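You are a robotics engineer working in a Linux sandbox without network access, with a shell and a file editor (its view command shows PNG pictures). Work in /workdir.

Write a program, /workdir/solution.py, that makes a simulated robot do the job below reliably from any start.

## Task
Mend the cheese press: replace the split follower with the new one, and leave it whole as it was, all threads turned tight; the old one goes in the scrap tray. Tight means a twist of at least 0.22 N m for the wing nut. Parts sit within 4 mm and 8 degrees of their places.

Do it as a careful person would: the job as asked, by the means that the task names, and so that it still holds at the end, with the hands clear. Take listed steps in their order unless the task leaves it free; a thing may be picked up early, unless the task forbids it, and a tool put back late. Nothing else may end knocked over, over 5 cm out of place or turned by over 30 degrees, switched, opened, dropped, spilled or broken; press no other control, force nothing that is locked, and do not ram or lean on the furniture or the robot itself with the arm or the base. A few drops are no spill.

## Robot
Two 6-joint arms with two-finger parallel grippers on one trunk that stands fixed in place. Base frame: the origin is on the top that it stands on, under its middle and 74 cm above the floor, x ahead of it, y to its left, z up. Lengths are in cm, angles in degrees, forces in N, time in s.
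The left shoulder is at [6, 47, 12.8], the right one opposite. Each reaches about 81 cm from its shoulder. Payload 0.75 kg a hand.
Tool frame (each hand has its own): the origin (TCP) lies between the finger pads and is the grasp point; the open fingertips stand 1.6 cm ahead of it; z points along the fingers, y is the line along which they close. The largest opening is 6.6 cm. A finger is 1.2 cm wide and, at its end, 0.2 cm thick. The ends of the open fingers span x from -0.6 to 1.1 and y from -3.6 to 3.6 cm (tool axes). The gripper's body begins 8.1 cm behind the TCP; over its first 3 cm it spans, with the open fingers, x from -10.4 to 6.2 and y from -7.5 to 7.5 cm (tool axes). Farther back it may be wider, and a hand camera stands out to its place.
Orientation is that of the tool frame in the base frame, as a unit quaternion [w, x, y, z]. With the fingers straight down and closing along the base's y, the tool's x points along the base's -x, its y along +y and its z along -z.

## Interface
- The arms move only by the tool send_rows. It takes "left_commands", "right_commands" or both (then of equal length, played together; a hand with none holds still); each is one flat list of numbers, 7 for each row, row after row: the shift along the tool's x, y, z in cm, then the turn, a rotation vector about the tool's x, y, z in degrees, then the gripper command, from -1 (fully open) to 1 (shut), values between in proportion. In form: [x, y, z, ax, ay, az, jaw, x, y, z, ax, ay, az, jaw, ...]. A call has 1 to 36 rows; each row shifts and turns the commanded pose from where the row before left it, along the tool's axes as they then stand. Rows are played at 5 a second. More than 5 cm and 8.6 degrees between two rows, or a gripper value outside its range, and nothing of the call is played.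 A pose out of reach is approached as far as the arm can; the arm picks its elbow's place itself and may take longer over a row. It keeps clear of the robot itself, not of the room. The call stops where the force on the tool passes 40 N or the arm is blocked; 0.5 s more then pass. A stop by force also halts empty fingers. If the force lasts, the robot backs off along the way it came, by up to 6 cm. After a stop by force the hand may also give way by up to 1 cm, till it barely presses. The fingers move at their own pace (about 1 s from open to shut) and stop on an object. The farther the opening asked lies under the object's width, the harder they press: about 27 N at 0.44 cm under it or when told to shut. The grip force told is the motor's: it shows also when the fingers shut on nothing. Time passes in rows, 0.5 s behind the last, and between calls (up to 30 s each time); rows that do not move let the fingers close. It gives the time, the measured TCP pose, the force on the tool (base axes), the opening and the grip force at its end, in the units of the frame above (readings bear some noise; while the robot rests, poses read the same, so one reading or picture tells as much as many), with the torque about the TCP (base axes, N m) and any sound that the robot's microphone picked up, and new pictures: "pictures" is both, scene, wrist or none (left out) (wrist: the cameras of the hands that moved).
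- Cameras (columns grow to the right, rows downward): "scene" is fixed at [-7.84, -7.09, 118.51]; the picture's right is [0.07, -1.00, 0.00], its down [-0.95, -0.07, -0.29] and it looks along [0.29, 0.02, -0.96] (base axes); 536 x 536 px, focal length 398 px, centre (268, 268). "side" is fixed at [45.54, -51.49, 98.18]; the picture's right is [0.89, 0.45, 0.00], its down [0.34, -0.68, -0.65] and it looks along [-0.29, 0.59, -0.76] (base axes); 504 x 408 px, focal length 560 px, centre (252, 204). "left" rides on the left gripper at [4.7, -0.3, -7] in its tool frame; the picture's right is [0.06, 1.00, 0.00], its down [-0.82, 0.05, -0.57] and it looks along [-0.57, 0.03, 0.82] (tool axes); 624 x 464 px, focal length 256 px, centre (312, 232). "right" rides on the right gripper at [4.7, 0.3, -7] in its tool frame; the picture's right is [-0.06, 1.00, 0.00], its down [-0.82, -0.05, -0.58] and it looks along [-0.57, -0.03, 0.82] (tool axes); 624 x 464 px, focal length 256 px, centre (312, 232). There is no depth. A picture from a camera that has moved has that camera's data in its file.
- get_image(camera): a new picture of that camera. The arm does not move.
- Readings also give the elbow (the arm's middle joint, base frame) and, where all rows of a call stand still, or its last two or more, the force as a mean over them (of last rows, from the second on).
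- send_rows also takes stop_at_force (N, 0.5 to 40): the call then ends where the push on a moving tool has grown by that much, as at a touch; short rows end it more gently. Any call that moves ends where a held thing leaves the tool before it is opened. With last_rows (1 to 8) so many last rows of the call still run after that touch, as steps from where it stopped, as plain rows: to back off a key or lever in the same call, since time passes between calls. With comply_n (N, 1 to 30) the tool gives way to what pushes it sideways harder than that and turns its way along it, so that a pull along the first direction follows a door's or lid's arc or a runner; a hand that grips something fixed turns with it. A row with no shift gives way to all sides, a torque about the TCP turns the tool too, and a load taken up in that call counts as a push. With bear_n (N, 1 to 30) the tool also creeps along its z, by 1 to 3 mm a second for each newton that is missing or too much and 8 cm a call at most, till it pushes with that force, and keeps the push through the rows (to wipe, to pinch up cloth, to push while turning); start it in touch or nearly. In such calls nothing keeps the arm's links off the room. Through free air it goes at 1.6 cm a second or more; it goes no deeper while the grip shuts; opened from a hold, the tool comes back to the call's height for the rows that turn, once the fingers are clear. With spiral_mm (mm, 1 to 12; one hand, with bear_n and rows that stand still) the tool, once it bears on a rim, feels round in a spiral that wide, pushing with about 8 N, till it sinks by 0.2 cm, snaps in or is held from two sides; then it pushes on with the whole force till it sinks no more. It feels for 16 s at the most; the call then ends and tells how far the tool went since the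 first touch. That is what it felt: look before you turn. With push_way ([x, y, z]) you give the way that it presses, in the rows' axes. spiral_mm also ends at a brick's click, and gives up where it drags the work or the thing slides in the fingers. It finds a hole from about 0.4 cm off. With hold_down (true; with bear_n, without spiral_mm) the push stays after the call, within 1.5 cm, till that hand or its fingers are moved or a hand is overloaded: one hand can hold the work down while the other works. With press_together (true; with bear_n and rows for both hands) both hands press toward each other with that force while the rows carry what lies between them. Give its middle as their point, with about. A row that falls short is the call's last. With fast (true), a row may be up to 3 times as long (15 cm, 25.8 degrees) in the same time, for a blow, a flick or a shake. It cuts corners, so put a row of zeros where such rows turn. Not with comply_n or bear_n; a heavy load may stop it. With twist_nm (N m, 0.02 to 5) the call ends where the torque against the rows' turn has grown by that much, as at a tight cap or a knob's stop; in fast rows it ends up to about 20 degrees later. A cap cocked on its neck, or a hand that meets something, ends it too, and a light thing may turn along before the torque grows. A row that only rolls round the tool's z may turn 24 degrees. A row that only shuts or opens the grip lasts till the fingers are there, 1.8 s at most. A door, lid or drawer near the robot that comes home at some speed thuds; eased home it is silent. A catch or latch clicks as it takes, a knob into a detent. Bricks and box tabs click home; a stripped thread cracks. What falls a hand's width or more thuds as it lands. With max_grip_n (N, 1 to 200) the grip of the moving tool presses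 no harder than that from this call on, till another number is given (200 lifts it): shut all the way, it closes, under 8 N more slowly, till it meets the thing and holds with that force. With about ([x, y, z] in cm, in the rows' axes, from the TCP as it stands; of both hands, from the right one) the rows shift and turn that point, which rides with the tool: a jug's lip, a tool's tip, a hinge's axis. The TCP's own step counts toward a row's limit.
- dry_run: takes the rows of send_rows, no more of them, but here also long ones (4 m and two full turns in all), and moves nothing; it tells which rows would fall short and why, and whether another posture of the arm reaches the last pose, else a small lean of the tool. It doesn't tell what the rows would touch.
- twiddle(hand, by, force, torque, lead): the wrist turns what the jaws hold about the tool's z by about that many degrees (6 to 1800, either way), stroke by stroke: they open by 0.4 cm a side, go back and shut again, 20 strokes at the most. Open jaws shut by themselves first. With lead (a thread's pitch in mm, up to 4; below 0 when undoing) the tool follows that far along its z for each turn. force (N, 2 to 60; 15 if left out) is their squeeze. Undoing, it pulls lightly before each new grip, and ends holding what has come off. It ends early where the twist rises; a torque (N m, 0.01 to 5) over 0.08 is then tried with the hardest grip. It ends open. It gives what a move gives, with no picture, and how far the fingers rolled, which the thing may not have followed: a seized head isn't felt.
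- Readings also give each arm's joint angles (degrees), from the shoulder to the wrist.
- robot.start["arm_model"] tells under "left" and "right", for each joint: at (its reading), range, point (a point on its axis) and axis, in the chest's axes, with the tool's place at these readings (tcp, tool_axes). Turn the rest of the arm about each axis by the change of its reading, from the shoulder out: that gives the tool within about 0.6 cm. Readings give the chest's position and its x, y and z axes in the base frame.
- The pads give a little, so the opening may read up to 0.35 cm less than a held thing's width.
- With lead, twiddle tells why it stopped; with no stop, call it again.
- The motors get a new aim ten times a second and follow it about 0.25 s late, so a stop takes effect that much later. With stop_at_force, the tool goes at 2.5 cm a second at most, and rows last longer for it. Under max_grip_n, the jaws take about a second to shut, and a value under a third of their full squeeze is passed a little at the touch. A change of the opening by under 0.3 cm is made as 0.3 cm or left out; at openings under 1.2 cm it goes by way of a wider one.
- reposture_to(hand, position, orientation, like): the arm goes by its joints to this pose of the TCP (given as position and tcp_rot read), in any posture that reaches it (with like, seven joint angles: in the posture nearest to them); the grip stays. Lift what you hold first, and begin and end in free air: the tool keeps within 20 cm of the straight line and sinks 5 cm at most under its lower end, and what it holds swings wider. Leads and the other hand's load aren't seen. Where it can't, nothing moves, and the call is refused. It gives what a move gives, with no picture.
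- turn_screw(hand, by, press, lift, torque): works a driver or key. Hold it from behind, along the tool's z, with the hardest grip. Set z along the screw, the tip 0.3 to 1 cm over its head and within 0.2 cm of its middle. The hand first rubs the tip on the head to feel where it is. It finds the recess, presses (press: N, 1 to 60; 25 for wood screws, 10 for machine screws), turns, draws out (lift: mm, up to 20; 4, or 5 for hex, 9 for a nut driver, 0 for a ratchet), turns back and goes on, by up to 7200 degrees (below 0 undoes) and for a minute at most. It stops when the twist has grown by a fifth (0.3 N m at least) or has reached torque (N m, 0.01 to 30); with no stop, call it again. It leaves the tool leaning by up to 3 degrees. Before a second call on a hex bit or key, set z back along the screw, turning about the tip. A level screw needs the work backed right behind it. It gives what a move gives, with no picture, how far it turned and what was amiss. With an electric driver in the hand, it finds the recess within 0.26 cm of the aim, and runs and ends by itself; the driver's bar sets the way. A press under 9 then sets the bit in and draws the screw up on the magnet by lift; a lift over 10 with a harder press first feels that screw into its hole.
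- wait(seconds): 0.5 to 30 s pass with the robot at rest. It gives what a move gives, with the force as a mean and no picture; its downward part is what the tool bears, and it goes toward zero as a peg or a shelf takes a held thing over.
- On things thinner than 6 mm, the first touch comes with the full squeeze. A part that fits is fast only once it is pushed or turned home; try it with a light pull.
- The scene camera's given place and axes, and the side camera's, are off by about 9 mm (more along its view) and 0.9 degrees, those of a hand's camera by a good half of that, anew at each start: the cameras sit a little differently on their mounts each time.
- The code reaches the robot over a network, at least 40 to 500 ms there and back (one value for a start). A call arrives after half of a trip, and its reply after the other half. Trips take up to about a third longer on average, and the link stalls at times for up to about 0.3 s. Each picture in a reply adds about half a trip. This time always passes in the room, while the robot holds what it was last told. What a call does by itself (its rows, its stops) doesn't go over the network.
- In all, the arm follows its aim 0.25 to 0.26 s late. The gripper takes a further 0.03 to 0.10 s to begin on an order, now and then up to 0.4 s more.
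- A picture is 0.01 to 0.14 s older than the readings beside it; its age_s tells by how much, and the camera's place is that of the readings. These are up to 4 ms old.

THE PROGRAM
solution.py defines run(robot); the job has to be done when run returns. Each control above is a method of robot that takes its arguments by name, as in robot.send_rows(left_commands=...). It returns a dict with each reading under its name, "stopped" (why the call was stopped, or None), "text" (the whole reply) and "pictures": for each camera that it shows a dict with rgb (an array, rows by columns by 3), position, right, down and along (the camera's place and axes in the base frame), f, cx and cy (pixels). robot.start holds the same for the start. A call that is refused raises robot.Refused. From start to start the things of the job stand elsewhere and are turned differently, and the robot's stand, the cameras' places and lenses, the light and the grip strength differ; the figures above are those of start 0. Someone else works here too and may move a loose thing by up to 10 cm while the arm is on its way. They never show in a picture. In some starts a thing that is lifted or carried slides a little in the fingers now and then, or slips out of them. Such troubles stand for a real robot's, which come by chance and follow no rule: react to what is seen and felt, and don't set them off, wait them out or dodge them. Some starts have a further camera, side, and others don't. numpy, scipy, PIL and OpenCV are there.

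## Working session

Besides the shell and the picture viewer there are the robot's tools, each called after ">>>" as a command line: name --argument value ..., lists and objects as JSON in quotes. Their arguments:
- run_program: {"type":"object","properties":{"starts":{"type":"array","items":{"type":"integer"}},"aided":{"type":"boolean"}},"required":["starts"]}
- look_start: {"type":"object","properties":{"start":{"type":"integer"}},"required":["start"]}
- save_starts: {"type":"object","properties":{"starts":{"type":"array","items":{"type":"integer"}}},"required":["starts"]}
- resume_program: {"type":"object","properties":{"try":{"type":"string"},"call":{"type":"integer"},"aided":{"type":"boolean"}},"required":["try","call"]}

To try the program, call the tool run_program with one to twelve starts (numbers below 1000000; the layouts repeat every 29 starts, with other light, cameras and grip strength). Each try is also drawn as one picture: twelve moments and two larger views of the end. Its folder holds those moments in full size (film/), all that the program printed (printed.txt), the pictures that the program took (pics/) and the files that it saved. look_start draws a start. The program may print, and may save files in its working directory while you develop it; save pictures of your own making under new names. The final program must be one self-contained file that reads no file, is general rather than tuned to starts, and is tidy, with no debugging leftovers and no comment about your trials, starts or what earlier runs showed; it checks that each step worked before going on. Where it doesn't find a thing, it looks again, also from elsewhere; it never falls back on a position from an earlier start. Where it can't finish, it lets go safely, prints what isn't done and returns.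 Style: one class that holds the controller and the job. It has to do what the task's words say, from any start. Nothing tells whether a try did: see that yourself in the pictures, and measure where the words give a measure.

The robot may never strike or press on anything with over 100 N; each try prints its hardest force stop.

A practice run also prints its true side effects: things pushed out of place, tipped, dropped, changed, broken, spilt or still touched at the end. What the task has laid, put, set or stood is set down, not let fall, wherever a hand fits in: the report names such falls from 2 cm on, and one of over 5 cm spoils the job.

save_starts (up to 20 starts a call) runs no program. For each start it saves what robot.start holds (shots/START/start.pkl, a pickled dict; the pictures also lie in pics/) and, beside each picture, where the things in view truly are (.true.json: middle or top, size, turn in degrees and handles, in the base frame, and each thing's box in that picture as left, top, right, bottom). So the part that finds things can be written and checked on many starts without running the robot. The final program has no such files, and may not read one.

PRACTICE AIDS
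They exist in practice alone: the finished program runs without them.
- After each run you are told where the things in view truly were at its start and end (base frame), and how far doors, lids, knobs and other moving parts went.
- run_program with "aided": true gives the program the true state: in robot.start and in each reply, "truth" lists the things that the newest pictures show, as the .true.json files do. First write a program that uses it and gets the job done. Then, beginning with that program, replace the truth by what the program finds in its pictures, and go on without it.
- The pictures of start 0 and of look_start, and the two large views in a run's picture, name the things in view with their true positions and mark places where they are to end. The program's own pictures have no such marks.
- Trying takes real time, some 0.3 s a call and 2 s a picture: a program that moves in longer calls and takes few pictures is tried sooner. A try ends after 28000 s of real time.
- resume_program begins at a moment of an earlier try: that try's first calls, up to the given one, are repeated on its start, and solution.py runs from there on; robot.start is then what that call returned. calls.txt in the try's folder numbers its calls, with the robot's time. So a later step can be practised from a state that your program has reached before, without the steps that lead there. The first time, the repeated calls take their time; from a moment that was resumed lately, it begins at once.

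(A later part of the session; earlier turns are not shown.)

```bash
cd /workdir && cat src/d_map.py src/e_move.py
```

```text
    # -------------------------------------------------------------- planning

    def chart(self, views):
        """Maps the table top, and what else stands on it, by the wood's colour."""
        shape = MAP_SHAPE[:2]
        table, foreign = np.zeros(shape, bool), np.zeros(shape, bool)
        sure = (norm(MAP_POINTS - self.position("base"), axis=1) < 20).reshape(shape)
        for view in views:
            eye, pixels = self.position(view.eye), self.project(view, MAP_POINTS)
            shown = inside(view, pixels) & np.isinf(self.render(view, pixels, self.nodes)[0])
            shown &= norm(MAP_POINTS - eye, axis=1) < 1.35 * eye[2]
            shown = ndimage.binary_erosion(shown.reshape(shape), iterations=2, border_value=1)
            warmth = sample(view.tones, pixels.reshape(*shape, 2)) @ [1, 0, -1]
            if (shown & sure).sum() > 30:
                warmth /= np.percentile(warmth[shown & sure], 65)
                table |= ndimage.binary_opening(shown & (warmth > 0.8) & (warmth < 1.5), np.ones((4, 4)))
                patches = ndimage.label(table)[0]
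                table &= np.bincount(patches.ravel())[patches] > 100
                foreign |= shown & (warmth < 0.55)
                sure = table
        hull = cv2.convexHull(cv2.findNonZero(table.astype(np.uint8)))
        top = cv2.fillConvexPoly(np.zeros(shape, np.uint8), hull, 1)
        clutter = top & foreign & ~table
        for change, size in ((cv2.MORPH_CLOSE, 3), (cv2.MORPH_OPEN, 5), (cv2.MORPH_CLOSE, 17)):
            clutter = cv2.morphologyEx(clutter, change, np.ones((size, size), np.uint8))
        self.table, self.clutter = top > clutter, clutter > 0

    def heights(self, without):
        """How high things stand over each cell of the table, one of them left out."""
        left_out = ("mast", *self.family(without)) if without else ("mast",)
        heights, sky = UNKNOWN_HEIGHT * self.clutter.ravel(), np.array([0, 0, 1e4])
        for name in SOLIDS:
            back = inv(self.pose(name))
            near = np.flatnonzero((norm(carry(back, MAP_POINTS)[:, :2], axis=1) < 16) | (name == "stand"))
            for solid in self.nodes[name].solids if name not in left_out else []:
                for corner in lattice((-0.25, 0.25), (-0.25, 0.25), [0]):
                    ways = unit(MAP_POINTS[near] + corner - sky)
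                    distance = strike(solid, carry(back, sky), ways @ back[:3, :3].T)[0]
                    heights[near] = np.maximum(heights[near], sky[2] + distance * ways[:, 2])
        return heights.reshape(MAP_SHAPE[:2])

    def room(self, without):
        """The distance from each cell of the workspace to the nearest obstacle."""
        heights = self.heights(without)
        heights[:, [0, -1]] = np.inf
        room = ndimage.distance_transform_edt(np.arange(MAP_SHAPE[2]) > heights[..., None] + 0.5)
        cells = carry(inv(self.pose("mast")), MAP_CORNER + lattice(*map(range, MAP_SHAPE)))
        return np.minimum(room, norm(cells[:, :2], axis=1).reshape(MAP_SHAPE) - MAST_RADIUS)

    def footprint(self, name):
        """Points on the rim of a part's foot, and its middle."""
        part = PARTS[name]
        points = lattice(np.linspace(-0.5, 0.5, 9), (-0.5, 0, 0.5), [0])
        return (unit(points) / 2 if part.round else points) * (part.length, part.breadth, 0)

    def clearance(self, hand, poses, room, load=()):
        """How near the hand, its arm and these further points come to anything, at each pose."""
        shoulder = self.arms[hand].shoulder
        points = np.array([(0, 0, -HAND_LENGTH), *HAND_OUTLINE, *load])
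        points = np.einsum("nij,pj->pni", poses[:, :3, :3], points) + poses[:, :3, 3]
        half = (points[0] - shoulder) / 2
        upward = unit([0, 0, 1] - unit(half) * unit(half)[:, 2:])
        bend = upward * np.sqrt(np.maximum(LINK_LENGTH ** 2 - (half ** 2).sum(1, keepdims=True), 0))
        links = np.array([shoulder + (1 + t) * half + (1 - abs(t)) * bend for t in np.linspace(-0.5, 1, 10)])
        return np.minimum(look_up(room, points).min(0), look_up(room, links).min(0) - LINK_RADIUS)

    def strain(self, hand, points, heading, lean, room, rise):
        """How awkward it is to work with the fingertips at each of these points, and `rise` above."""
        pose, offsets = stance((0, 0, 0), heading, lean), points - self.arms[hand].shoulder
        poses = np.tile(pose, (len(points), 1, 1))
        poses[:, :3, 3] += points
        gap = self.clearance(hand, poses, room)
        reach = norm(offsets + carry(pose, (0, 0, -HAND_LENGTH)) + (0, 0, rise), axis=1)
        azimuth = bearing(offsets.T)
        roll = abs(wrap(heading - azimuth))
        cost = (np.maximum(abs(reach - 36) - 13, 0) ** 2 / 25 + np.maximum(5 - gap, 0) ** 3 / 2
                + (roll / 100) ** 4 + (azimuth / 140) ** 4 + lean / 5)
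        possible = (reach < WRIST_REACH) & (roll < (40 if lean else 167)) & (abs(azimuth) < 160) & (gap > 0.3)
        return np.where(possible, cost, np.inf)

    def route(self, name, goal):
        """Chooses the hand, the grasp and the pose with which a part best goes to its goal:
        the "press", the "tray", the "table", or a "relay" spot that both hands reach."""
        part, pose, room = PARTS[name], self.pose(name), self.room(name)
        tips, circle = np.array([0, 0, part.tips]), np.arange(-180, 180, 15.0)
        parent, fixed = {"press": "base", "tray": "tray"}.get(goal), goal == "press" and name == "bar"
        if parent:
            points = carry(self.pose(parent), [self.seat(name) if goal == "press" else (0, 0, TRAY_FLOOR)])
            crowding = np.zeros((len(circle), 1))
        else:
            points, crowding = self.free_spots(name, circle)
        grips = circle if part.round else np.array([0.0, 180.0])
        headings = yaw_of(self.pose("base")) + grips if fixed else circle

        def strains(hand, feet, headings, lean):
            rise = part.entry + 1.5 - feet[0, 2] if feet[0, 2] > 6 else 6
            return np.array([self.strain(hand, feet + tips, heading, lean, room, rise) for heading in headings])

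        if not len(points):
            return None
        leans = (0, 7, 14, 21) if name in FOLLOWERS else (0,)
        puts = {(hand, lean): strains(hand, points, headings, lean) for hand in HANDS for lean in leans}
        best = SimpleNamespace(cost=np.inf)
        for (hand, lean), put in puts.items():
            take = strains(hand, pose[None, :3, 3], yaw_of(pose) + grips, lean)
            cost = put + take if fixed else put + take.min() + crowding
            if goal == "relay":
                cost = cost + np.min([other.min(0) for key, other in puts.items() if key[0] != hand], 0)
            i, j = np.unravel_index(cost.argmin(), cost.shape)
            if cost[i, j] < best.cost:
                grip = grips[i if fixed else take.argmin()]
                best = SimpleNamespace(
                    cost=cost[i, j], hand=hand, grasp=stance(tips, grip, lean), goal=goal, parent=parent,
                    local=inv(self.pose(parent)) @ upright(points[j], headings[i] - grip))
        if np.isinf(best.cost):
            return None
        if not parent:
            self.spots[name] = best.local
        return best

    def free_spots(self, name, yaws):
        """Points on the table, and how crowded the part would lie there at each of these yaws."""
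        free = self.table & (self.heights(name) < 0.3)
        for other, pose in self.spots.items():
            if other != name:
                extent = np.array([PARTS[other].length, PARTS[other].breadth]) / 2
                free &= (abs(carry(inv(pose), MAP_POINTS)[:, :2]) > extent).any(1).reshape(free.shape)
        margins = ndimage.distance_transform_edt(free)
        points = MAP_POINTS[(margins.ravel() > 3) & (MAP_POINTS.sum(1) % 2 == 0)]
        margin = np.array([look_up(margins, points[:, None] + carry(upright((0, 0, 0), yaw), self.footprint(name))).min(1)
                           for yaw in yaws])
        cost = np.maximum(5.5 - margin, 0) ** 2 / 2 + norm(points - self.position("base"), axis=1) / 20
        return points, np.where(margin > 1.5, cost, np.inf)

    def window(self, nut):
        """The hand for a nut, and the middle heading of the half turn that it best rolls through."""
        room, point, options = self.room(nut), carry(self.pose("base"), [SEATS[nut]]), []
        for hand, roll in itertools.product(HANDS, steps(75, 7.5)):
            heading = bearing(point[0] - self.arms[hand].shoulder) + roll
            cost = sum(self.strain(hand, point, heading + turn, 0, room, 3.5)[0] for turn in steps(90, 15))
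            options.append((cost, hand, heading))
        cost, hand, heading = min(options)
        if np.isinf(cost):
            raise Unfinished(f"the {nut} is out of reach")
        return hand, heading

    def vantages(self, point, hands=HANDS):
        """Up to four hands and poses from which to look down on a point from different sides."""
        room, options, chosen = self.room(None), [], []
        for hand, heading, distance in itertools.product(hands, range(0, 360, 15), (5, 12, 19, 26)):
            tips = carry(upright((*point[:2], VANTAGE_HEIGHT), heading), [(-distance, 0, 0)])
            cost = self.strain(hand, tips, heading, 0, room, 0)[0] + distance / 4
            options.append((cost, hand, heading, tips[0]))
        for cost, hand, heading, tips in sorted(options, key=lambda option: option[0]):
            if np.isfinite(cost) and all(abs(wrap(heading - other)) > 40 for _, other, _ in chosen):
                chosen.append((hand, heading, tips))
        return [(hand, stance(tips, heading)) for hand, heading, tips in chosen[:4]]

    # ---------------------------------------------------------------- moving

    def held(self, hand):
        return next((name for name in PARTS if self.nodes[name].parent == hand), None)

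    def send(self, hand, moves, **options):
        """Plays rows of shift and turn with the present grip. Returns why they were stopped, or None."""
        self.hand, arm, stopped = hand, self.arms[hand], None
        rows = [[*move, arm.jaw] for move in moves]
        while rows and not stopped:
            commands, rows = np.ravel(rows[:36]).tolist(), rows[36:]
            stopped = self.read(self.robot.send_rows(**{hand + "_commands": commands}, **options))["stopped"]
        if stopped:
            arm.lag = np.zeros(6)
        name = self.held(hand)
        if name and arm.opening < PARTS[name].width - 0.9:
            self.drop(name)
            raise Setback(f"the {name} slipped out of the fingers")
        return stopped

    def drop(self, name):
        """Has a part that left the fingers fall in the model: into its seat, or else on the table."""
        pose, local = self.pose(name), inv(self.pose("base")) @ self.pose(name)
        if norm((local[:3, 3] - self.seat(name))[:2]) < 3:
            self.place(name, "base", upright(self.seat(name), yaw_of(local)), spread(1, 10))
        else:
            self.place(name, None, upright(pose[:3, 3] * (1, 1, 0), yaw_of(pose)), spread(1, 10))
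        self.lost.add(name)

    def grip(self, hand, opening):
        arm = self.arms[hand]
        jaw = 1 - 2 * opening / FULL_OPENING
        if jaw != arm.jaw:
            arm.jaw = jaw
            self.send(hand, np.zeros((2, 6)))

    def wrist(self, hand):
        """How far the hand is rolled from the middle of its range, counter-clockwise from above."""
        arm = self.arms[hand]
        return to_polar(arm.shoulder, self.forward(hand, arm.angles)[0])[3]

    def roll(self, hand, angle, pace=22.5, **options):
        """Turns the hand about its fingers, counter-clockwise from above."""
        angle = np.clip(self.wrist(hand) + angle, -ROLL_LIMIT, ROLL_LIMIT) - self.wrist(hand)
        count = int(abs(angle) / pace) + 1
        return self.send(hand, [(0, 0, 0, 0, 0, -angle / count)] * count, **options)

    def follow(self, hand, poses, **options):
        """Leads the tool through these poses. Until it is there, each joint's aim runs ahead by
        what friction holds it back."""
        arm = self.arms[hand]
        stiction = STICTION * [1, norm((poses[-1][:3, 3] - arm.shoulder)[:2]) / 38, 1, 1, 1, 1]
        angles, lead = arm.angles, np.clip(arm.lag, -stiction, stiction) / 2
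        aims = [angles + lead]
        for pose in poses:
            goal = self.inverse(hand, pose @ inv(self.nodes[hand].local), angles + arm.errors) - arm.errors
            angles, lead = goal, np.clip(lead + 8 * (goal - angles), -stiction, stiction)
            aims.append(angles + lead)
        arm.lag = angles - arm.angles
        aims = [self.forward(hand, aim)[0] for aim in (*aims, aims[-1], angles)]
        moves = [inv(a) @ b for a, b in zip(aims, aims[1:])]
        return self.send(hand, [np.r_[move[:3, 3], turn_of(move) / DEG] for move in moves], **options)

    def path(self, hand, corners, pace):
        """Poses `pace` apart through these polar corners, each no higher than the arm reaches there."""
        shoulder, poses = self.arms[hand].shoulder, []
        for a, b in zip(corners, corners[1:]):
            radius, azimuth, height, roll, *tilt = b - a
            length = norm([radius, azimuth * DEG * max(a[0], b[0]), height])
            swing = abs(azimuth) * np.sin(max(norm(a[4:]), norm(b[4:])) * DEG)
            count = int(max(length / pace, (norm([azimuth + roll, *tilt]) + swing) / 7)) + 1
            poses += [from_polar(shoulder, self.within_reach(hand, polar)) for polar in np.linspace(a, b, count + 1)[1:]]
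        return poses

    def within_reach(self, hand, polar):
        shoulder = self.arms[hand].shoulder
        wrist = carry(from_polar(shoulder, polar), (0, 0, -HAND_LENGTH)) - shoulder
        highest = np.sqrt(max((WRIST_REACH + 0.3) ** 2 - wrist[:2] @ wrist[:2], 100))
        return polar - [0, 0, max(wrist[2] - highest, 0), 0, 0, 0]

    def move(self, hand, goal, pace=2.5, **options):
        shoulder = self.arms[hand].shoulder
        corners = [to_polar(shoulder, self.pose(hand)), to_polar(shoulder, goal)]
        return self.follow(hand, self.path(hand, corners, pace), **options)

    def rise(self, hand, height, pace=2.5, **options):
        return self.move(hand, raised(self.pose(hand), height), pace, **options)

    def settle(self, hand, goal, tolerance, lever=3.0):
        """Moves in free air until the fingertips, and points `lever` to either side of them, are
        within `tolerance` of their goal (in height, within 0.15)."""
        points = FINGERTIP + lattice((-lever, lever), [0], [0])
        for _ in range(9):
            gaps = carry(goal, points) - carry(self.pose(hand), points)
            if norm(gaps[:, :2], axis=1).max() < tolerance and abs(gaps[:, 2]).max() < 0.15:
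                return
            if self.move(hand, goal, 1.5) or self.arms[hand].force[2] > CONTACT_FORCE:
                break
        if abs(self.position(hand) - goal[:3, 3]).max() > tolerance + 0.25:
            raise Setback(f"the {hand} hand met something")

    def travel(self, hand, goal):
        """Goes up, across and down, by the shortest way that keeps hand and load clear."""
        shoulder, name = self.arms[hand].shoulder, self.held(hand)
        room, pace = self.room(name), 2.5 if name else 3.2
        points = FINGERTIP + lattice([0], (-3.5, 0, 3.5), [0])
        if name:
            points = np.vstack([points, carry(self.nodes[name].local, self.footprint(name))])
        start, end = to_polar(shoulder, self.pose(hand)), to_polar(shoulder, goal)
        ways = []
        for height, radius in itertools.product(np.arange(max(start[2], end[2]), 38, 3), (np.inf, 42, 30)):
            a, b = (np.r_[polar[:2], height, polar[3:]] for polar in (start, end))
            drawn_in = [np.r_[radius, polar[1:]] for polar in (a, b) if polar[0] > radius]
            corners = [self.within_reach(hand, polar) for polar in (a, *drawn_in, b)]
            poses = self.path(hand, corners, pace)
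            gaps = self.clearance(hand, np.array(poses), room, points)
            ways.append(((np.maximum(4 - gaps, 0) ** 3).sum() + (len(poses) + height) / 10, corners))
        corners = min(ways, key=lambda way: way[0])[1] if ways else []
        stopped = self.follow(hand, self.path(hand, [start, *corners, self.within_reach(hand, end)], pace))
        if stopped or norm((self.pose(hand) - goal)[:2, 3]) > 2.5:
            raise Setback(f"the {hand} hand was held up on its way")

    def rest(self, hand):
        goal = rigid(self.arms[hand].shoulder + REST) @ FINGERS_DOWN
        if norm((self.pose(hand) - goal)[:3, 3]) > 4:
            self.travel(hand, goal)

    def reach(self, hand, goal):
        """Travels once the other hand is out of the way."""
        self.rest(HANDS[hand == "left"])
        self.travel(hand, goal)
```

```bash
cd /workdir && cat src/f_job.py; cat dev/harness.py dev/build.sh
```

```text
    # --------------------------------------------------------------- finding

    def calibrate_camera(self, hand):
        """Finds how a hand's camera sits on its mount, from the fingers in its picture."""
        self.grip(hand, FULL_OPENING)
        for turn in (0, 60, -120):
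            self.rest(hand)
            self.roll(hand, turn)
            view, before = self.picture(hand), self.snapshot()
            shifts = lattice(steps(1.8, 0.15), steps(1.8, 0.15), steps(1.8, 0.25)) @ self.pose(view.eye)[:3, :3].T
            self.lock_on(view, [hand], [rigid(shift) for shift in shifts])
            if self.fit(view, [hand])[hand] > SURE:
                return
            self.restore(before)
        raise Unfinished(f"the {hand} hand's camera doesn't show its fingers")

    def calibrate_arm(self, hand, name):
        """Finds an arm's joint errors by looking at a known thing from two sides."""
        turns, looks = lattice(steps(10, 0.8), steps(10, 0.8), steps(6, 3)) * DEG, 0
        for _, pose in self.vantages(self.position(name), [hand]):
            self.reach(hand, pose)
            view, before = self.picture(hand), self.snapshot()
            eye = self.pose(view.eye)
            self.lock_on(view, list(SOLIDS), [eye @ rigid(turn=turn) @ inv(eye) for turn in turns])
            if self.fit(view)[name] < SURE:
                self.restore(before)
            elif (looks := looks + 1) == 2:
                break
        if not looks:
            self.lost.add(name)
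            raise Setback(f"the {hand} hand's camera doesn't show the {name}")

    def seek(self, name):
        """Looks for a thing where it last was, from several sides, and then all over the table."""
        for point, extent in ((self.position(name), 15), *((middle, 24) for middle in QUARTERS)):
            for hand, pose in self.vantages(point):
                self.grip(hand, FULL_OPENING)
                self.reach(hand, pose)
                view = self.picture(hand)
                self.loosen(hand + " arm", JOINT_ERROR / 8)
                share, model = self.search_nearby(view, name)
                if share > FOUND:
                    self.restore(model)
                if share > FOUND or self.find(view, name, point, extent):
                    self.lost.discard(name)
                    return
        raise Unfinished(f"the {name} can't be found")

    def survey(self):
        """Finds the press, the tray and the new follower, calibrates the arms and maps the table."""
        for hand in HANDS:
            self.insist(self.calibrate_camera, hand)
        view = self.picture("scene")
        for name, seat in SEATS.items():
            if name != "new follower":
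                play = spread((0.06, 0.06, 0.02), (0.05, 0.05, 5 if name in NUTS else 0.3))
                self.place(name, "base", rigid(seat), play)
        for name in ("base", "tray", "new follower"):
            self.place(name, None, rigid((*QUARTERS[0], 0)), spread(1, 1))
            if not self.find(view, name, np.mean(QUARTERS, 0), 44):
                self.insist(self.seek, name)
        hands = sorted(HANDS, key=lambda hand: norm(self.position("base") - self.arms[hand].shoulder))
        for hand, name in zip(hands, ("base", "tray")):
            self.insist(self.calibrate_arm, hand, name)
        self.insist(self.rest, hands[1])
        self.chart(self.picture(camera) for camera in ("scene", *HANDS))
        self.reserve()

    def reserve(self):
        """Keeps room on the table for the big parts before the small ones are put down."""
        before = self.snapshot()
        for name in (*NUTS, "bar", "block"):
            self.nodes[name].solids = []
        if not self.route("split follower", "tray"):
            self.route("split follower", "relay")
        self.restore(before)
        self.route("bar", "table")

    # ------------------------------------------------------------- wing nuts

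    def seat(self, name):
        """A part's place on the press."""
        return np.add(SEATS[name], (0, 0, THREAD_PITCH * np.clip(self.turns.get(name, 0), 0, THREAD_TURNS)))

    def heading(self, hand):
        return yaw_of(self.pose(hand) @ FINGERS_DOWN)

    def over_nut(self, nut, heading):
        """The tool's pose for turning a nut: its roll axis lies along the stud."""
        tips = 0.6 - 0.025 * np.clip(self.turns[nut], 0, THREAD_TURNS)
        return stance(carry(self.pose("base"), self.seat(nut) + (0, 0, tips)), heading) @ rigid((FINGERTIP[0], 0, 0))

    def straddle(self, nut, way):
        """Sets open fingers on both sides of a nut's hub, ready to turn it this way.
        Returns the hand and the heading at which its strokes end."""
        hand, middle = self.window(nut)
        self.grip(hand, FULL_OPENING)
        self.reach(hand, raised(self.over_nut(nut, middle), 4.5))
        self.sight(hand, "base", nut)
        turn = np.clip(wrap(yaw_of(self.pose(nut)) - middle + way * 20, 180) - way * 20, -90, 90)
        self.roll(hand, turn)
        self.sight(hand, "base", nut)
        self.settle(hand, raised(self.over_nut(nut, middle + turn), 1.2), 0.3)
        self.sight(hand, "base", nut)
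        self.settle(hand, self.over_nut(nut, middle + turn), 0.08)
        return hand, middle + way * 90

    def stroke(self, hand, nut, way, end, angle):
        """Grips a nut and turns it by `angle`, or up to the heading `end`. Returns whether it came tight."""
        hub = (0, 0, FINGERTIP[2])
        self.grip(hand, 0)
        if not 1.35 < self.arms[hand].opening < 2.4:
            raise Setback(f"the fingers missed the hub of the {nut}")
        start, point = self.wrist(hand), carry(self.pose(hand), hub)
        angle = min(angle, wrap(way * (end - self.heading(hand)) - 90) + 90)
        torque, pace = (JAM_TORQUE, 22.5) if way > 0 else (TIGHT_TORQUE, 22.5 if self.turns[nut] > 0.9 else 7)
        tight = self.roll(hand, way * angle, pace, twist_nm=torque)
        if tight:
            tight = self.roll(hand, start + way * (angle + 8) - self.wrist(hand), 3, twist_nm=torque)
        turned = self.wrist(hand) - start
        self.turns[nut] += turned / 360
        if abs(turned) > 150:  # the hand has swung round the stud, which shows where that is
            shift = (point + carry(self.pose(hand), hub)) / 2 - carry(self.pose("base"), SEATS[nut])
            self.nodes["base"].local = rigid(shift * (0.6, 0.6, 0)) @ self.pose("base")
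        yaw = self.heading(hand) - way * 14 - yaw_of(self.pose("base"))
        self.place(nut, "base", upright(self.seat(nut), yaw), spread((0.02, 0.02, 0.03), (0.1, 0.1, 12)))
        self.grip(hand, FULL_OPENING)
        return bool(tight)

    def wind_back(self, hand, nut, way, end):
        """Rolls the open fingers back round a nut for the next stroke."""
        self.settle(hand, self.over_nut(nut, self.heading(hand)), 0.5)
        if self.roll(hand, wrap(end - way * 90 - self.heading(hand)) - way * 90, twist_nm=0.3):
            raise Setback(f"the fingers caught beside the {nut}")
        self.settle(hand, self.over_nut(nut, self.heading(hand)), 0.12)

    def turn_nut(self, nut, way, turns):
        """Undoes a nut (way 1) or does it up (-1), in half-turn strokes, until it is so many turns
        backed off. Returns whether it came tight first."""
        hand, end = self.straddle(nut, way)
        for _ in range(4 * int(THREAD_TURNS)):
            tight = self.stroke(hand, nut, way, end, 360 * max(way * (turns - self.turns[nut]), 0))
            if tight or way * (turns - self.turns[nut]) < 0.05:
                self.rise(hand, 4)
                self.sight(hand, "base", nut)
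                return tight
            self.wind_back(hand, nut, way, end)
        raise Setback(f"the {nut} doesn't turn")

    def remove_nut(self, nut):
        if self.nodes[nut].parent == "base":
            self.turns[nut] = min(self.turns[nut], THREAD_TURNS - 0.6)
            if self.turn_nut(nut, 1, THREAD_TURNS + 0.4):
                raise Setback(f"the {nut} jams")
        self.bring(nut, "table")
        self.turns[nut] = THREAD_TURNS

    def run_down(self, nut, turns=-0.03):
        """Turns a nut down to the bar. Returns whether it came tight there."""
        tight = self.turn_nut(nut, -1, turns)
        if tight and self.turns[nut] > 1:
            raise Setback(f"the {nut} binds before it is down")
        return tight

    def tighten(self, nut):
        if not self.run_down(nut, min(self.turns[nut], 0) - 1.5):
            raise Setback(f"the {nut} doesn't come tight")

    # -------------------------------------------------------------- carrying

    def take(self, name, plan):
        """Grips a part as planned and lifts it clear."""
        part, node, hand = PARTS[name], self.nodes[name], plan.hand
        self.grip(hand, part.opening)
        self.reach(hand, raised(self.pose(name) @ plan.grasp, 7))
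        self.sight(hand, name)
        self.move(hand, raised(self.pose(name) @ plan.grasp, part.height - part.tips + 0.7))
        self.sight(hand, name)
        self.settle(hand, self.pose(name) @ plan.grasp, 0.1)
        self.grip(hand, 0)
        if abs(self.arms[hand].opening - part.width) > 0.6:
            raise Setback(f"the fingers missed the {name}")
        self.loosen(name, spread((0.15, 0.15, 0.01), (0.1, 0.1, 8 if name in NUTS else 2)))
        self.sight(hand, name)
        origin = SimpleNamespace(goal=None, parent=node.parent, local=node.local)
        self.targets = [plan, plan, origin]
        lift = part.entry + 1.5 - self.position(name)[2] if origin.parent == "base" else 2
        self.hand_on(name, hand, spread(0.1, 2))
        self.rise(hand, lift, 0.5)
        if name in NUTS and origin.parent and self.recognise(self.picture(hand), ["base"]):
            self.rise(hand, -lift, 0.4, stop_at_force=12)
            self.hand_on(name, "base", spread(0.3, 5))
            raise Setback(f"the {name} still hangs on its thread")
        self.sight(hand, name)

    def put(self, name, parent, local):
        """Sets the held part down at a pose on the press, in the tray or on the table, and lets go."""
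        part, hand, on_press = PARTS[name], self.nodes[name].parent, parent == "base"

        def goal(height):
            return raised(self.pose(parent) @ local, height) @ inv(self.nodes[name].local)

        entry = part.entry - local[2, 3] if on_press else 0
        self.reach(hand, goal(entry + (1.8 if on_press else 3.5)))
        self.sight(hand, name, parent or name)
        if on_press:
            self.settle(hand, goal(entry + 0.7), 0.12)
            self.sight(hand, name, parent)
            self.settle(hand, goal(entry + 0.3), 0.06, 10 if name == "bar" else 1)
            self.move(hand, goal(entry - 0.5), 0.25, stop_at_force=10)
            self.sight(hand, name)
        for _ in range(3):
            self.move(hand, goal(-0.15), 0.4, stop_at_force=12)
            self.sight(hand, name)
            if self.sits(name, parent, local):
                break
        else:
            raise Setback(f"the {name} doesn't go down into its place")
        self.hand_on(name, parent, spread(0.15, 2))
        self.assume(name, local, spread((10, 10, 0.05), (0.2, 0.2, 90)))
        self.grip(hand, part.opening)
        self.rise(hand, part.height - part.tips + 2, 1.5)
        self.sight(hand, name)

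    def sits(self, name, parent, local):
        """Whether a part is down at this pose, and level."""
        gap = inv(self.pose(parent) @ local) @ self.pose(name)
        aside, above = (0.4, 0.3) if parent == "base" else (2, 0.6)
        return norm(gap[:2, 3]) < aside and gap[2, 3] < above and tilt_of(gap) < 4 + 30 / PARTS[name].length

    def bring(self, name, goal):
        """Takes a part from wherever it is to its goal, by way of a relay spot if one hand can't."""
        for _ in range(3):
            if self.nodes[name].parent not in HANDS:
                plan = self.route(name, goal) or self.route(name, "relay")
                if not plan:
                    break
                self.take(name, plan)
            target, self.targets = self.targets[0], self.targets[1:] or self.targets
            self.put(name, target.parent, target.local)
            self.spots.pop(name, None)
            if target.goal == goal:
                return
        raise Unfinished(f"the {name} can't be brought to the {goal}")

    # --------------------------------------------------------------- the job

    def back_off(self):
        if not self.held(self.hand):
            self.grip(self.hand, FULL_OPENING)
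        self.rise(self.hand, 4, 1)

    def insist(self, step, *arguments):
        """Carries out a step. After a setback, backs off, finds what is lost and has another go."""
        trouble = None
        for _ in range(ATTEMPTS):
            try:
                if trouble:
                    self.back_off()
                    for name in [] if self.held(self.hand) else sorted(self.lost):
                        self.seek(name)
                return step(*arguments)
            except Setback as setback:
                trouble = str(setback)
                print(f"Setback: {trouble}.")
        raise Unfinished(trouble)

    def inspect(self):
        """Looks the press over, and takes the hands away."""
        names = ("new follower", "block", "bar", *NUTS)
        for hand, pose in self.vantages(self.position("base"))[:1]:
            self.reach(hand, pose)
            self.sight(hand, "base", "bar")
        for hand in HANDS:
            self.rest(hand)
        for name in names:
            if not self.sits(name, "base", rigid(SEATS[name])):
                raise Unfinished(f"the {name} isn't in its place")

    def let_go(self):
        """Lowers whatever is held until it rests, opens the fingers and takes the hands away."""
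        hand, name = self.hand, self.held(self.hand)
        with suppress(Setback):
            if name:
                self.rise(hand, -self.position(name)[2], 0.4, stop_at_force=12)
                self.hand_on(name, None, spread(0.15, 2))
        with suppress(Setback):
            self.back_off()
            self.rest(hand)

    def mend(self):
        first, second = NUTS
        tasks = [
            ("find the press, the tray and the new follower", self.survey),
            *((f"take off the {nut}", self.remove_nut, nut) for nut in NUTS),
            *((f"take off the {name}", self.bring, name, "table") for name in ("bar", "block")),
            ("put the split follower in the scrap tray", self.bring, "split follower", "tray"),
            *((f"fit the {name}", self.bring, name, "press") for name in ("new follower", "block", "bar", first)),
            (f"run the {first} down", self.run_down, first),
            (f"fit the {second}", self.bring, second, "press"),
            *((f"tighten the {nut}", self.tighten, nut) for nut in (second, first)),
            (f"make sure that the {second} is still tight", self.tighten, second),
            ("look the press over", self.inspect),
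        ]
        for done, (_, step, *arguments) in enumerate(tasks):
            try:
                self.insist(step, *arguments)
            except (Unfinished, self.robot.Refused) as reason:
                print(f"Stopped, as {reason}. Not done: {'; '.join(task[0] for task in tasks[done:])}.")
                self.let_go()
                return
        print("The press is mended.")


def run(robot):
    PressMender(robot).mend()


# ======================= dev harness
import pickle, time, traceback, inspect
np.set_printoptions(precision=2, suppress=True, linewidth=220)
class Rec:
    def __init__(s, robot):
        s.r = robot; s.start = robot.start; s.Refused = robot.Refused; s.calls = []; s.truth = robot.start.get('truth'); s.clock = 0; s.snaps = []; s.after = {}; s.J = None
    def __getattr__(s, name):
        def call(**kw):
            assert len(s.calls) < 1300, 'call limit'
            if s.calls and s.calls[-1][0] == 'get_image': s.after[len(s.calls)] = s.J.snapshot()
            o = getattr(s.r, name)(**kw)
            slim = {k: v for k, v in o.items() if k != 'pictures'}
            slim['pictures'] = {c: {k: v for k, v in p.items() if k != 'rgb'} for c, p in (o.get('pictures') or {}).items()}
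            s.calls.append((name, kw, slim, where()))
            if o.get('truth'): s.truth = o['truth']
            s.clock = o.get('clock', s.clock)
            if name == 'send_rows':
                h = 'left' if 'left_commands' in kw else 'right'
                snd = [l for l in o['text'].split('\n') if 'sound' in l or 'heard' in l]
                print(len(s.calls), 't%.0f' % s.clock, where(), h[0], len(kw[h + '_commands']) // 7, np.array(o[h + '_position']), 'F', np.array(o[h + '_wrist_force']), 'Tz', o[h + '_ft_torque'][2], 'w', o[h + '_gripper_width'], ('STOP ' + o['stopped'][:110]) if o['stopped'] else '', *snd)
            return o
        return call
def where():
    f = inspect.currentframe(); out = []
    while f:
        n = f.f_code.co_name
        if n == 'mend': break
        if n not in ('where', 'call', 'send', 'follow', 'wrapped', 'picture', '<genexpr>', '<lambda>', 'insist', 'sight', 'recognise', 'remove_nut', 'run_down'): out.append(n)
        f = f.f_back
    return '/'.join(out[::-1][-4:])
TRUE = {'base': ('press base', 9.25), 'new follower': ('new follower', 1.55), 'split follower': ('split follower', 1.55), 'block': ('pusher block', 2.5), 'bar': ('press bar', 0.9), 'first nut': ('wing nut', 1.22), 'second nut': ('wing nut', 1.22), 'mould': ('cheese mould', 4), 'tray': ('scrap', .4)}
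def versus(J, truth, names):
    out = ''
    for n in names:
        if n in TRUE and truth:
            c = carry(J.pose(n), (0, 0, TRUE[n][1])); ts = [t for t in truth if t['name'] == TRUE[n][0]]
            if ts:
                t = min(ts, key=lambda t: norm(t.get('centre', t.get('top')) - c))
                out += ' | %s %s' % (n, c - t.get('centre', t.get('top')))
                if n in ('base', 'bar') + NUTS: out += ' y%.1f' % wrap(yaw_of(J.pose(n)) - t['yaw'], 180)
                if t.get('tilt') or tilt_of(J.pose(n)) > 1: out += ' tilt %.1f/%s' % (tilt_of(J.pose(n)), t.get('tilt'))
    return out
PROBE = True
def probe(J, R):
    for nut, way in ((NUTS[1], -1), (NUTS[0], 1)):
        hand, end = J.straddle(nut, way); J.grip(hand, 0); out = []
        def yaw():
            T = R.truth; return min([t for t in T if t['name'] == 'wing nut'], key=lambda t: norm(t['centre'] - J.position(nut)))['yaw'] - [t for t in T if t['name'] == 'press base'][0]['yaw']
        y0 = yaw(); b0 = [t for t in R.truth if t['name'] == 'press base'][0]['yaw']
        for _ in range(22):
            J.roll(hand, way * 2.5); d = wrap(yaw() - y0); db = wrap([t for t in R.truth if t['name'] == 'press base'][0]['yaw'] - b0); out.append('%.2f/%.0f/%.0f' % (J.arms[hand].twist, d, db))
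            if abs(d) > 6 or abs(J.arms[hand].twist) > 0.6 or abs(db) > 3: break
        print('PROBE', way, *out); J.grip(hand, FULL_OPENING); J.rise(hand, 4)
def run(robot):
    R = Rec(robot); J = R.J = PressMender(R); t0 = time.time()
    pic, fit, settle = J.picture, J.fit, J.settle
    def picture(camera):
        v = pic(camera); R.snaps.append((len(R.calls), camera, where(), J.snapshot(), J.table, J.clutter, dict(J.spots))); return v
    def wrapped(view, names=None):
        o = fit(view, names)
        if 'search' not in where(): print('  FIT', len(R.calls), where(), {k[:6]: round(float(v), 2) for k, v in sorted(o.items())}, versus(J, R.truth, sorted(o)))
        return o
    J.picture, J.fit = picture, wrapped
    def wrapped(hand, goal, *a, **k):
        o = settle(hand, goal, *a, **k); print('  SETTLED', (J.pose(hand) - goal)[:3, 3], turn_of(inv(goal) @ J.pose(hand)) / DEG); return o
    J.settle = wrapped
    search = J.search
    def wrapped(view, name, *a):
        o = search(view, name, *a); b = J.snapshot(); J.restore(o[1]); print('  SEARCH', len(R.calls), where(), name, '%.2f' % o[0], versus(J, R.truth, [name, 'base'])); J.restore(b); return o
    J.search = wrapped
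    for E in (Setback, Unfinished):
        E.__init__ = lambda s, *a: print('!!!!', type(s).__name__, len(R.calls), *a)
    try:
        J.mend()
        print('MENDED at call', len(R.calls), J.turns)
        if PROBE and max(J.turns.values()) < 1 and J.nodes['new follower'].parent == 'base': probe(J, R)
    except Exception: print('!!!! CRASH', traceback.format_exc())
    finally:
        R.snaps.append((len(R.calls), None, 'end', J.snapshot(), J.table, J.clutter, dict(J.spots)))
        st = dict(robot.start); st['pictures'] = {c: {k: v for k, v in p.items() if k != 'rgb'} for c, p in st['pictures'].items()}
        pickle.dump((st, R.calls, R.snaps, R.after), open('log.pkl', 'wb'))
        print('END clock', R.clock, 'real %.0f' % (time.time() - t0), 'cpu %.0f' % time.process_time(), 'pictures', len(R.snaps)); print(' ' * 3000)
#!/bin/bash
cd /workdir
cat src/[a-z]_*.py > solution.py
[ "$1" = final ] || cat dev/harness.py >> solution.py
python3 -c "import solution" && rm -rf __pycache__
```

```bash
cd /workdir && sed -i 's/^PROBE = True/PROBE = False/' dev/harness.py && cat dev/bm.py dev/ev.py dev/inh.py dev/ed.py; ls runs | tail -30; df -h . | tail -1
```

```text
from ds import *
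import os,multiprocessing as mp
cv2.setNumThreads(1)
C=cases()
def look(J,v):
    for name in ("base", "tray", *PARTS):
        if J.nodes[name].parent is None: J.loosen(name, spread((0.1, 0.1, 0.001), (0.001, 0.001, 0.4)))
        elif J.nodes[name].parent in HANDS: J.loosen(name, spread(0.1, 1))
    return J.fit(v)
def one(k):
    R,n,name,st=C[k];J,v=R.at(n);s0=J.snapshot();rng=np.random.default_rng(k)
    if st!='base' or name in NUTS+('bar','block'):
        J.loosen(name,spread((.2,.2,.01),(0.1,0.1,6 if name in NUTS else 1)));J.nodes[name].local=J.nodes[name].local@upright((.12,.12,0),4 if name in NUTS else 0)
    sh=look(J,v);P=J.pose(name);Q=inv(J.pose(v.eye))@P;near=norm((J.position(name)-J.position('base'))[:2])<12
    def off():
        G=inv(Q)@inv(J.pose(v.eye))@J.pose(name);return norm(G[:3,3])+tilt_of(G)*DEG*LENGTHS[name]/2
    J.restore(s0);h=v.eye.split()[0]
    if st=='held':
        piv=rigid(FINGERTIP-(0,0,.6));J.nodes[name].local=piv@rigid((rng.uniform(-.6,.6),0,rng.uniform(-.6,0)),(0,rng.uniform(-14,14)*DEG,0))@inv(piv)@J.nodes[name].local
    else: J.nodes[name].local=J.nodes[name].local@upright((*rng.uniform(-1.5,1.5,2),0),rng.uniform(-1,1)*(80 if name in NUTS else 10))
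    s1,m=J.search_nearby(v,name);J.restore(m);e1=off()
    ab=ab2=np.nan
    if st=='table':
        J.restore(s0);a=rng.uniform(0,7);J.nodes[name].local=J.nodes[name].local@rigid(np.array([np.cos(a),np.sin(a),0] if name!='bar' or k%2 else [np.sign(a-3.5),0,0])*rng.uniform(4,8));s=J.snapshot();ab=look(J,v)[name];J.restore(s);ab2=J.search_nearby(v,name)[0]
    return sh[name],ab,ab2,sh['base'] if near else np.nan,s1,e1
if __name__=='__main__':
    t0=time.time();ks=[k for k in range(len(C)) if (k%2==0 or 'nut' not in C[k][2] and C[k][3]!='held') and (len(sys.argv)<2 or any(a in C[k][2] for a in sys.argv[1:]))]
    with mp.Pool(2) as p: o=np.array(p.map(one,ks))
    for nm in ('nut','bar','block','split','new'):
        for st in ('table','base','held','tray'):
            x=o[[nm in C[k][2] and C[k][3]==st for k in ks]]
            if len(x): print('%-6s%-6s%3d present'%(nm,st,len(x)),np.percentile(x[:,0],[0,10,50]),'nearby',np.percentile(x[:,4],[0,10,50]),'off',np.percentile(x[:,5],[50,90,100]),*(('absent',np.percentile(x[:,1],[90,100]),np.percentile(x[:,2],[50,90,100])) if st=='table' else ('base',np.nanpercentile(x[:,3],[0,10,50]))))
    print(time.time()-t0)
from rp import *
import re
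for R in runs(sys.argv[1]):
    txt=open(R.dir+'/printed.txt').read();m=re.search(r'MENDED at call (\d+)',txt);n=int(m.group(1)) if m else len(R.calls)
    Ts=[c[2]['truth'] for c in R.calls[:n] if c[0]=='send_rows' and c[2].get('truth')];s=''
    if Ts:
        T=Ts[-1];B=[t for t in T if t['name']=='press base'][0];P=inv(upright((*B['centre'][:2],0),B['yaw']))
        for t in T:
            z={'whey pan':3.8,'cheese mould':7.4,'new follower':10.5,'pusher block':12.7,'press bar':16.1,'wing nut':18.2}.get(t['name'])
            if z:
                c=carry(P,t['centre'])
                if 'nut' in t['name']: c[0]=abs(c[0])-10
                s+=' %s %.2f%s'%(t['name'].split()[-1][:3],norm(c-(0,0,z)),'/t%d'%t['tilt'] if t['tilt'] else '')
    print(R.name,'OK ' if 'is mended' in txt else 'FAIL',n,s,'searches',txt.count('SEARCH')-3)
    for l in txt.split('\n'):
        if l.startswith(('!!!!','PROBE')): print('     ',l.replace('!!!! ','').replace(" where it should be","")[:230])
    for i,c in enumerate(R.calls[:n],1):
        for l in c[2]['text'].split('\n'):
            if 'sound' in l or 'heard' in l: print('      SOUND',i,c[3],l[:100])
from rp import *
# changes of held things relative to the hand (truth), per call
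W={'wing nut':(1.3,2),'press bar':(2.8,3.5),'pusher block':(4.2,5.1),'new follower':(1.8,2.3),'split follower':(1.8,2.3)}
for R in runs(sys.argv[1]):
    last=None
    for i,(name,kw,o,wh) in enumerate(R.calls,1):
        if name!='send_rows' or not o.get('truth'): continue
        h='left' if 'left_commands' in kw else 'right';w,x,y,z=o[h+'_tcp_rot'];P=rigid(o[h+'_position'],Rotation.from_quat([x,y,z,w]).as_rotvec())
        if kw[h+'_commands'][6]<1 or 'stroke' in wh or 'probe' in wh: last=None;continue
        ts=[t for t in o['truth'] if t['name'] in W and (last is None or t['name']==last[0])]
        if not ts: continue
        t=min(ts,key=lambda t:norm(t['centre']-P[:3,3]));c=carry(inv(P),t['centre'])
        if last is None: z0=t['centre'][2]
        if last and ((c-last[1])[2]>(.3 if 'travel' in wh else .17) or abs(t['tilt']-last[2])>3): print(R.name,i,wh.replace('bring/',''),t['name'],'shift',(c-last[1]).round(1),'tilt',last[2],t['tilt'],'lifted %.1f'%(t['centre'][2]-z0),'w',o[h+'_gripper_width'],'Fz',o[h+'_wrist_force'][2],(o['stopped'] or '')[:70])
        last=(t['name'],c,t['tilt'])
def sub(f,a,b,n=1):
    f='/workdir/src/'+f if '/' not in f else f
    s=open(f).read()
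    assert s.count(a)>=1,('missing',f,a[:60])
    assert n==0 or s.count(a)==n,('count',s.count(a),a[:60])
    open(f,'w').write(s.replace(a,b))
def meth(f,name,new):
    """replace a whole method/function"""
    import re
    f='/workdir/src/'+f;s=open(f).read()
    m=re.search(r'^( *)def '+name+r'\(',s,re.M);assert m,name
    ind=len(m.group(1));e=re.search(r'\n\n+(?= {0,%d}[^ \n])|\n*\Z'%ind,s[m.start():])
    open(f,'w').write(s[:m.start()]+new.strip('\n')+s[m.start()+e.start():] if new else s[:m.start()]+s[m.start()+e.end():])
010_start13
010_start2
010_start5
011_start0
011_start13
011_start2
012_start29
012_start31
012_start33
012_start34
012_start38
012_start39
012_start41
012_start46
012_start47
012_start48
012_start50
012_start55
013_start29
013_start30
013_start31
013_start32
013_start33
013_start34
013_start38
013_start39
013_start41
013_start46
013_start50
013_start55
/dev/vda        252G  3.3G   78G   5% /
```

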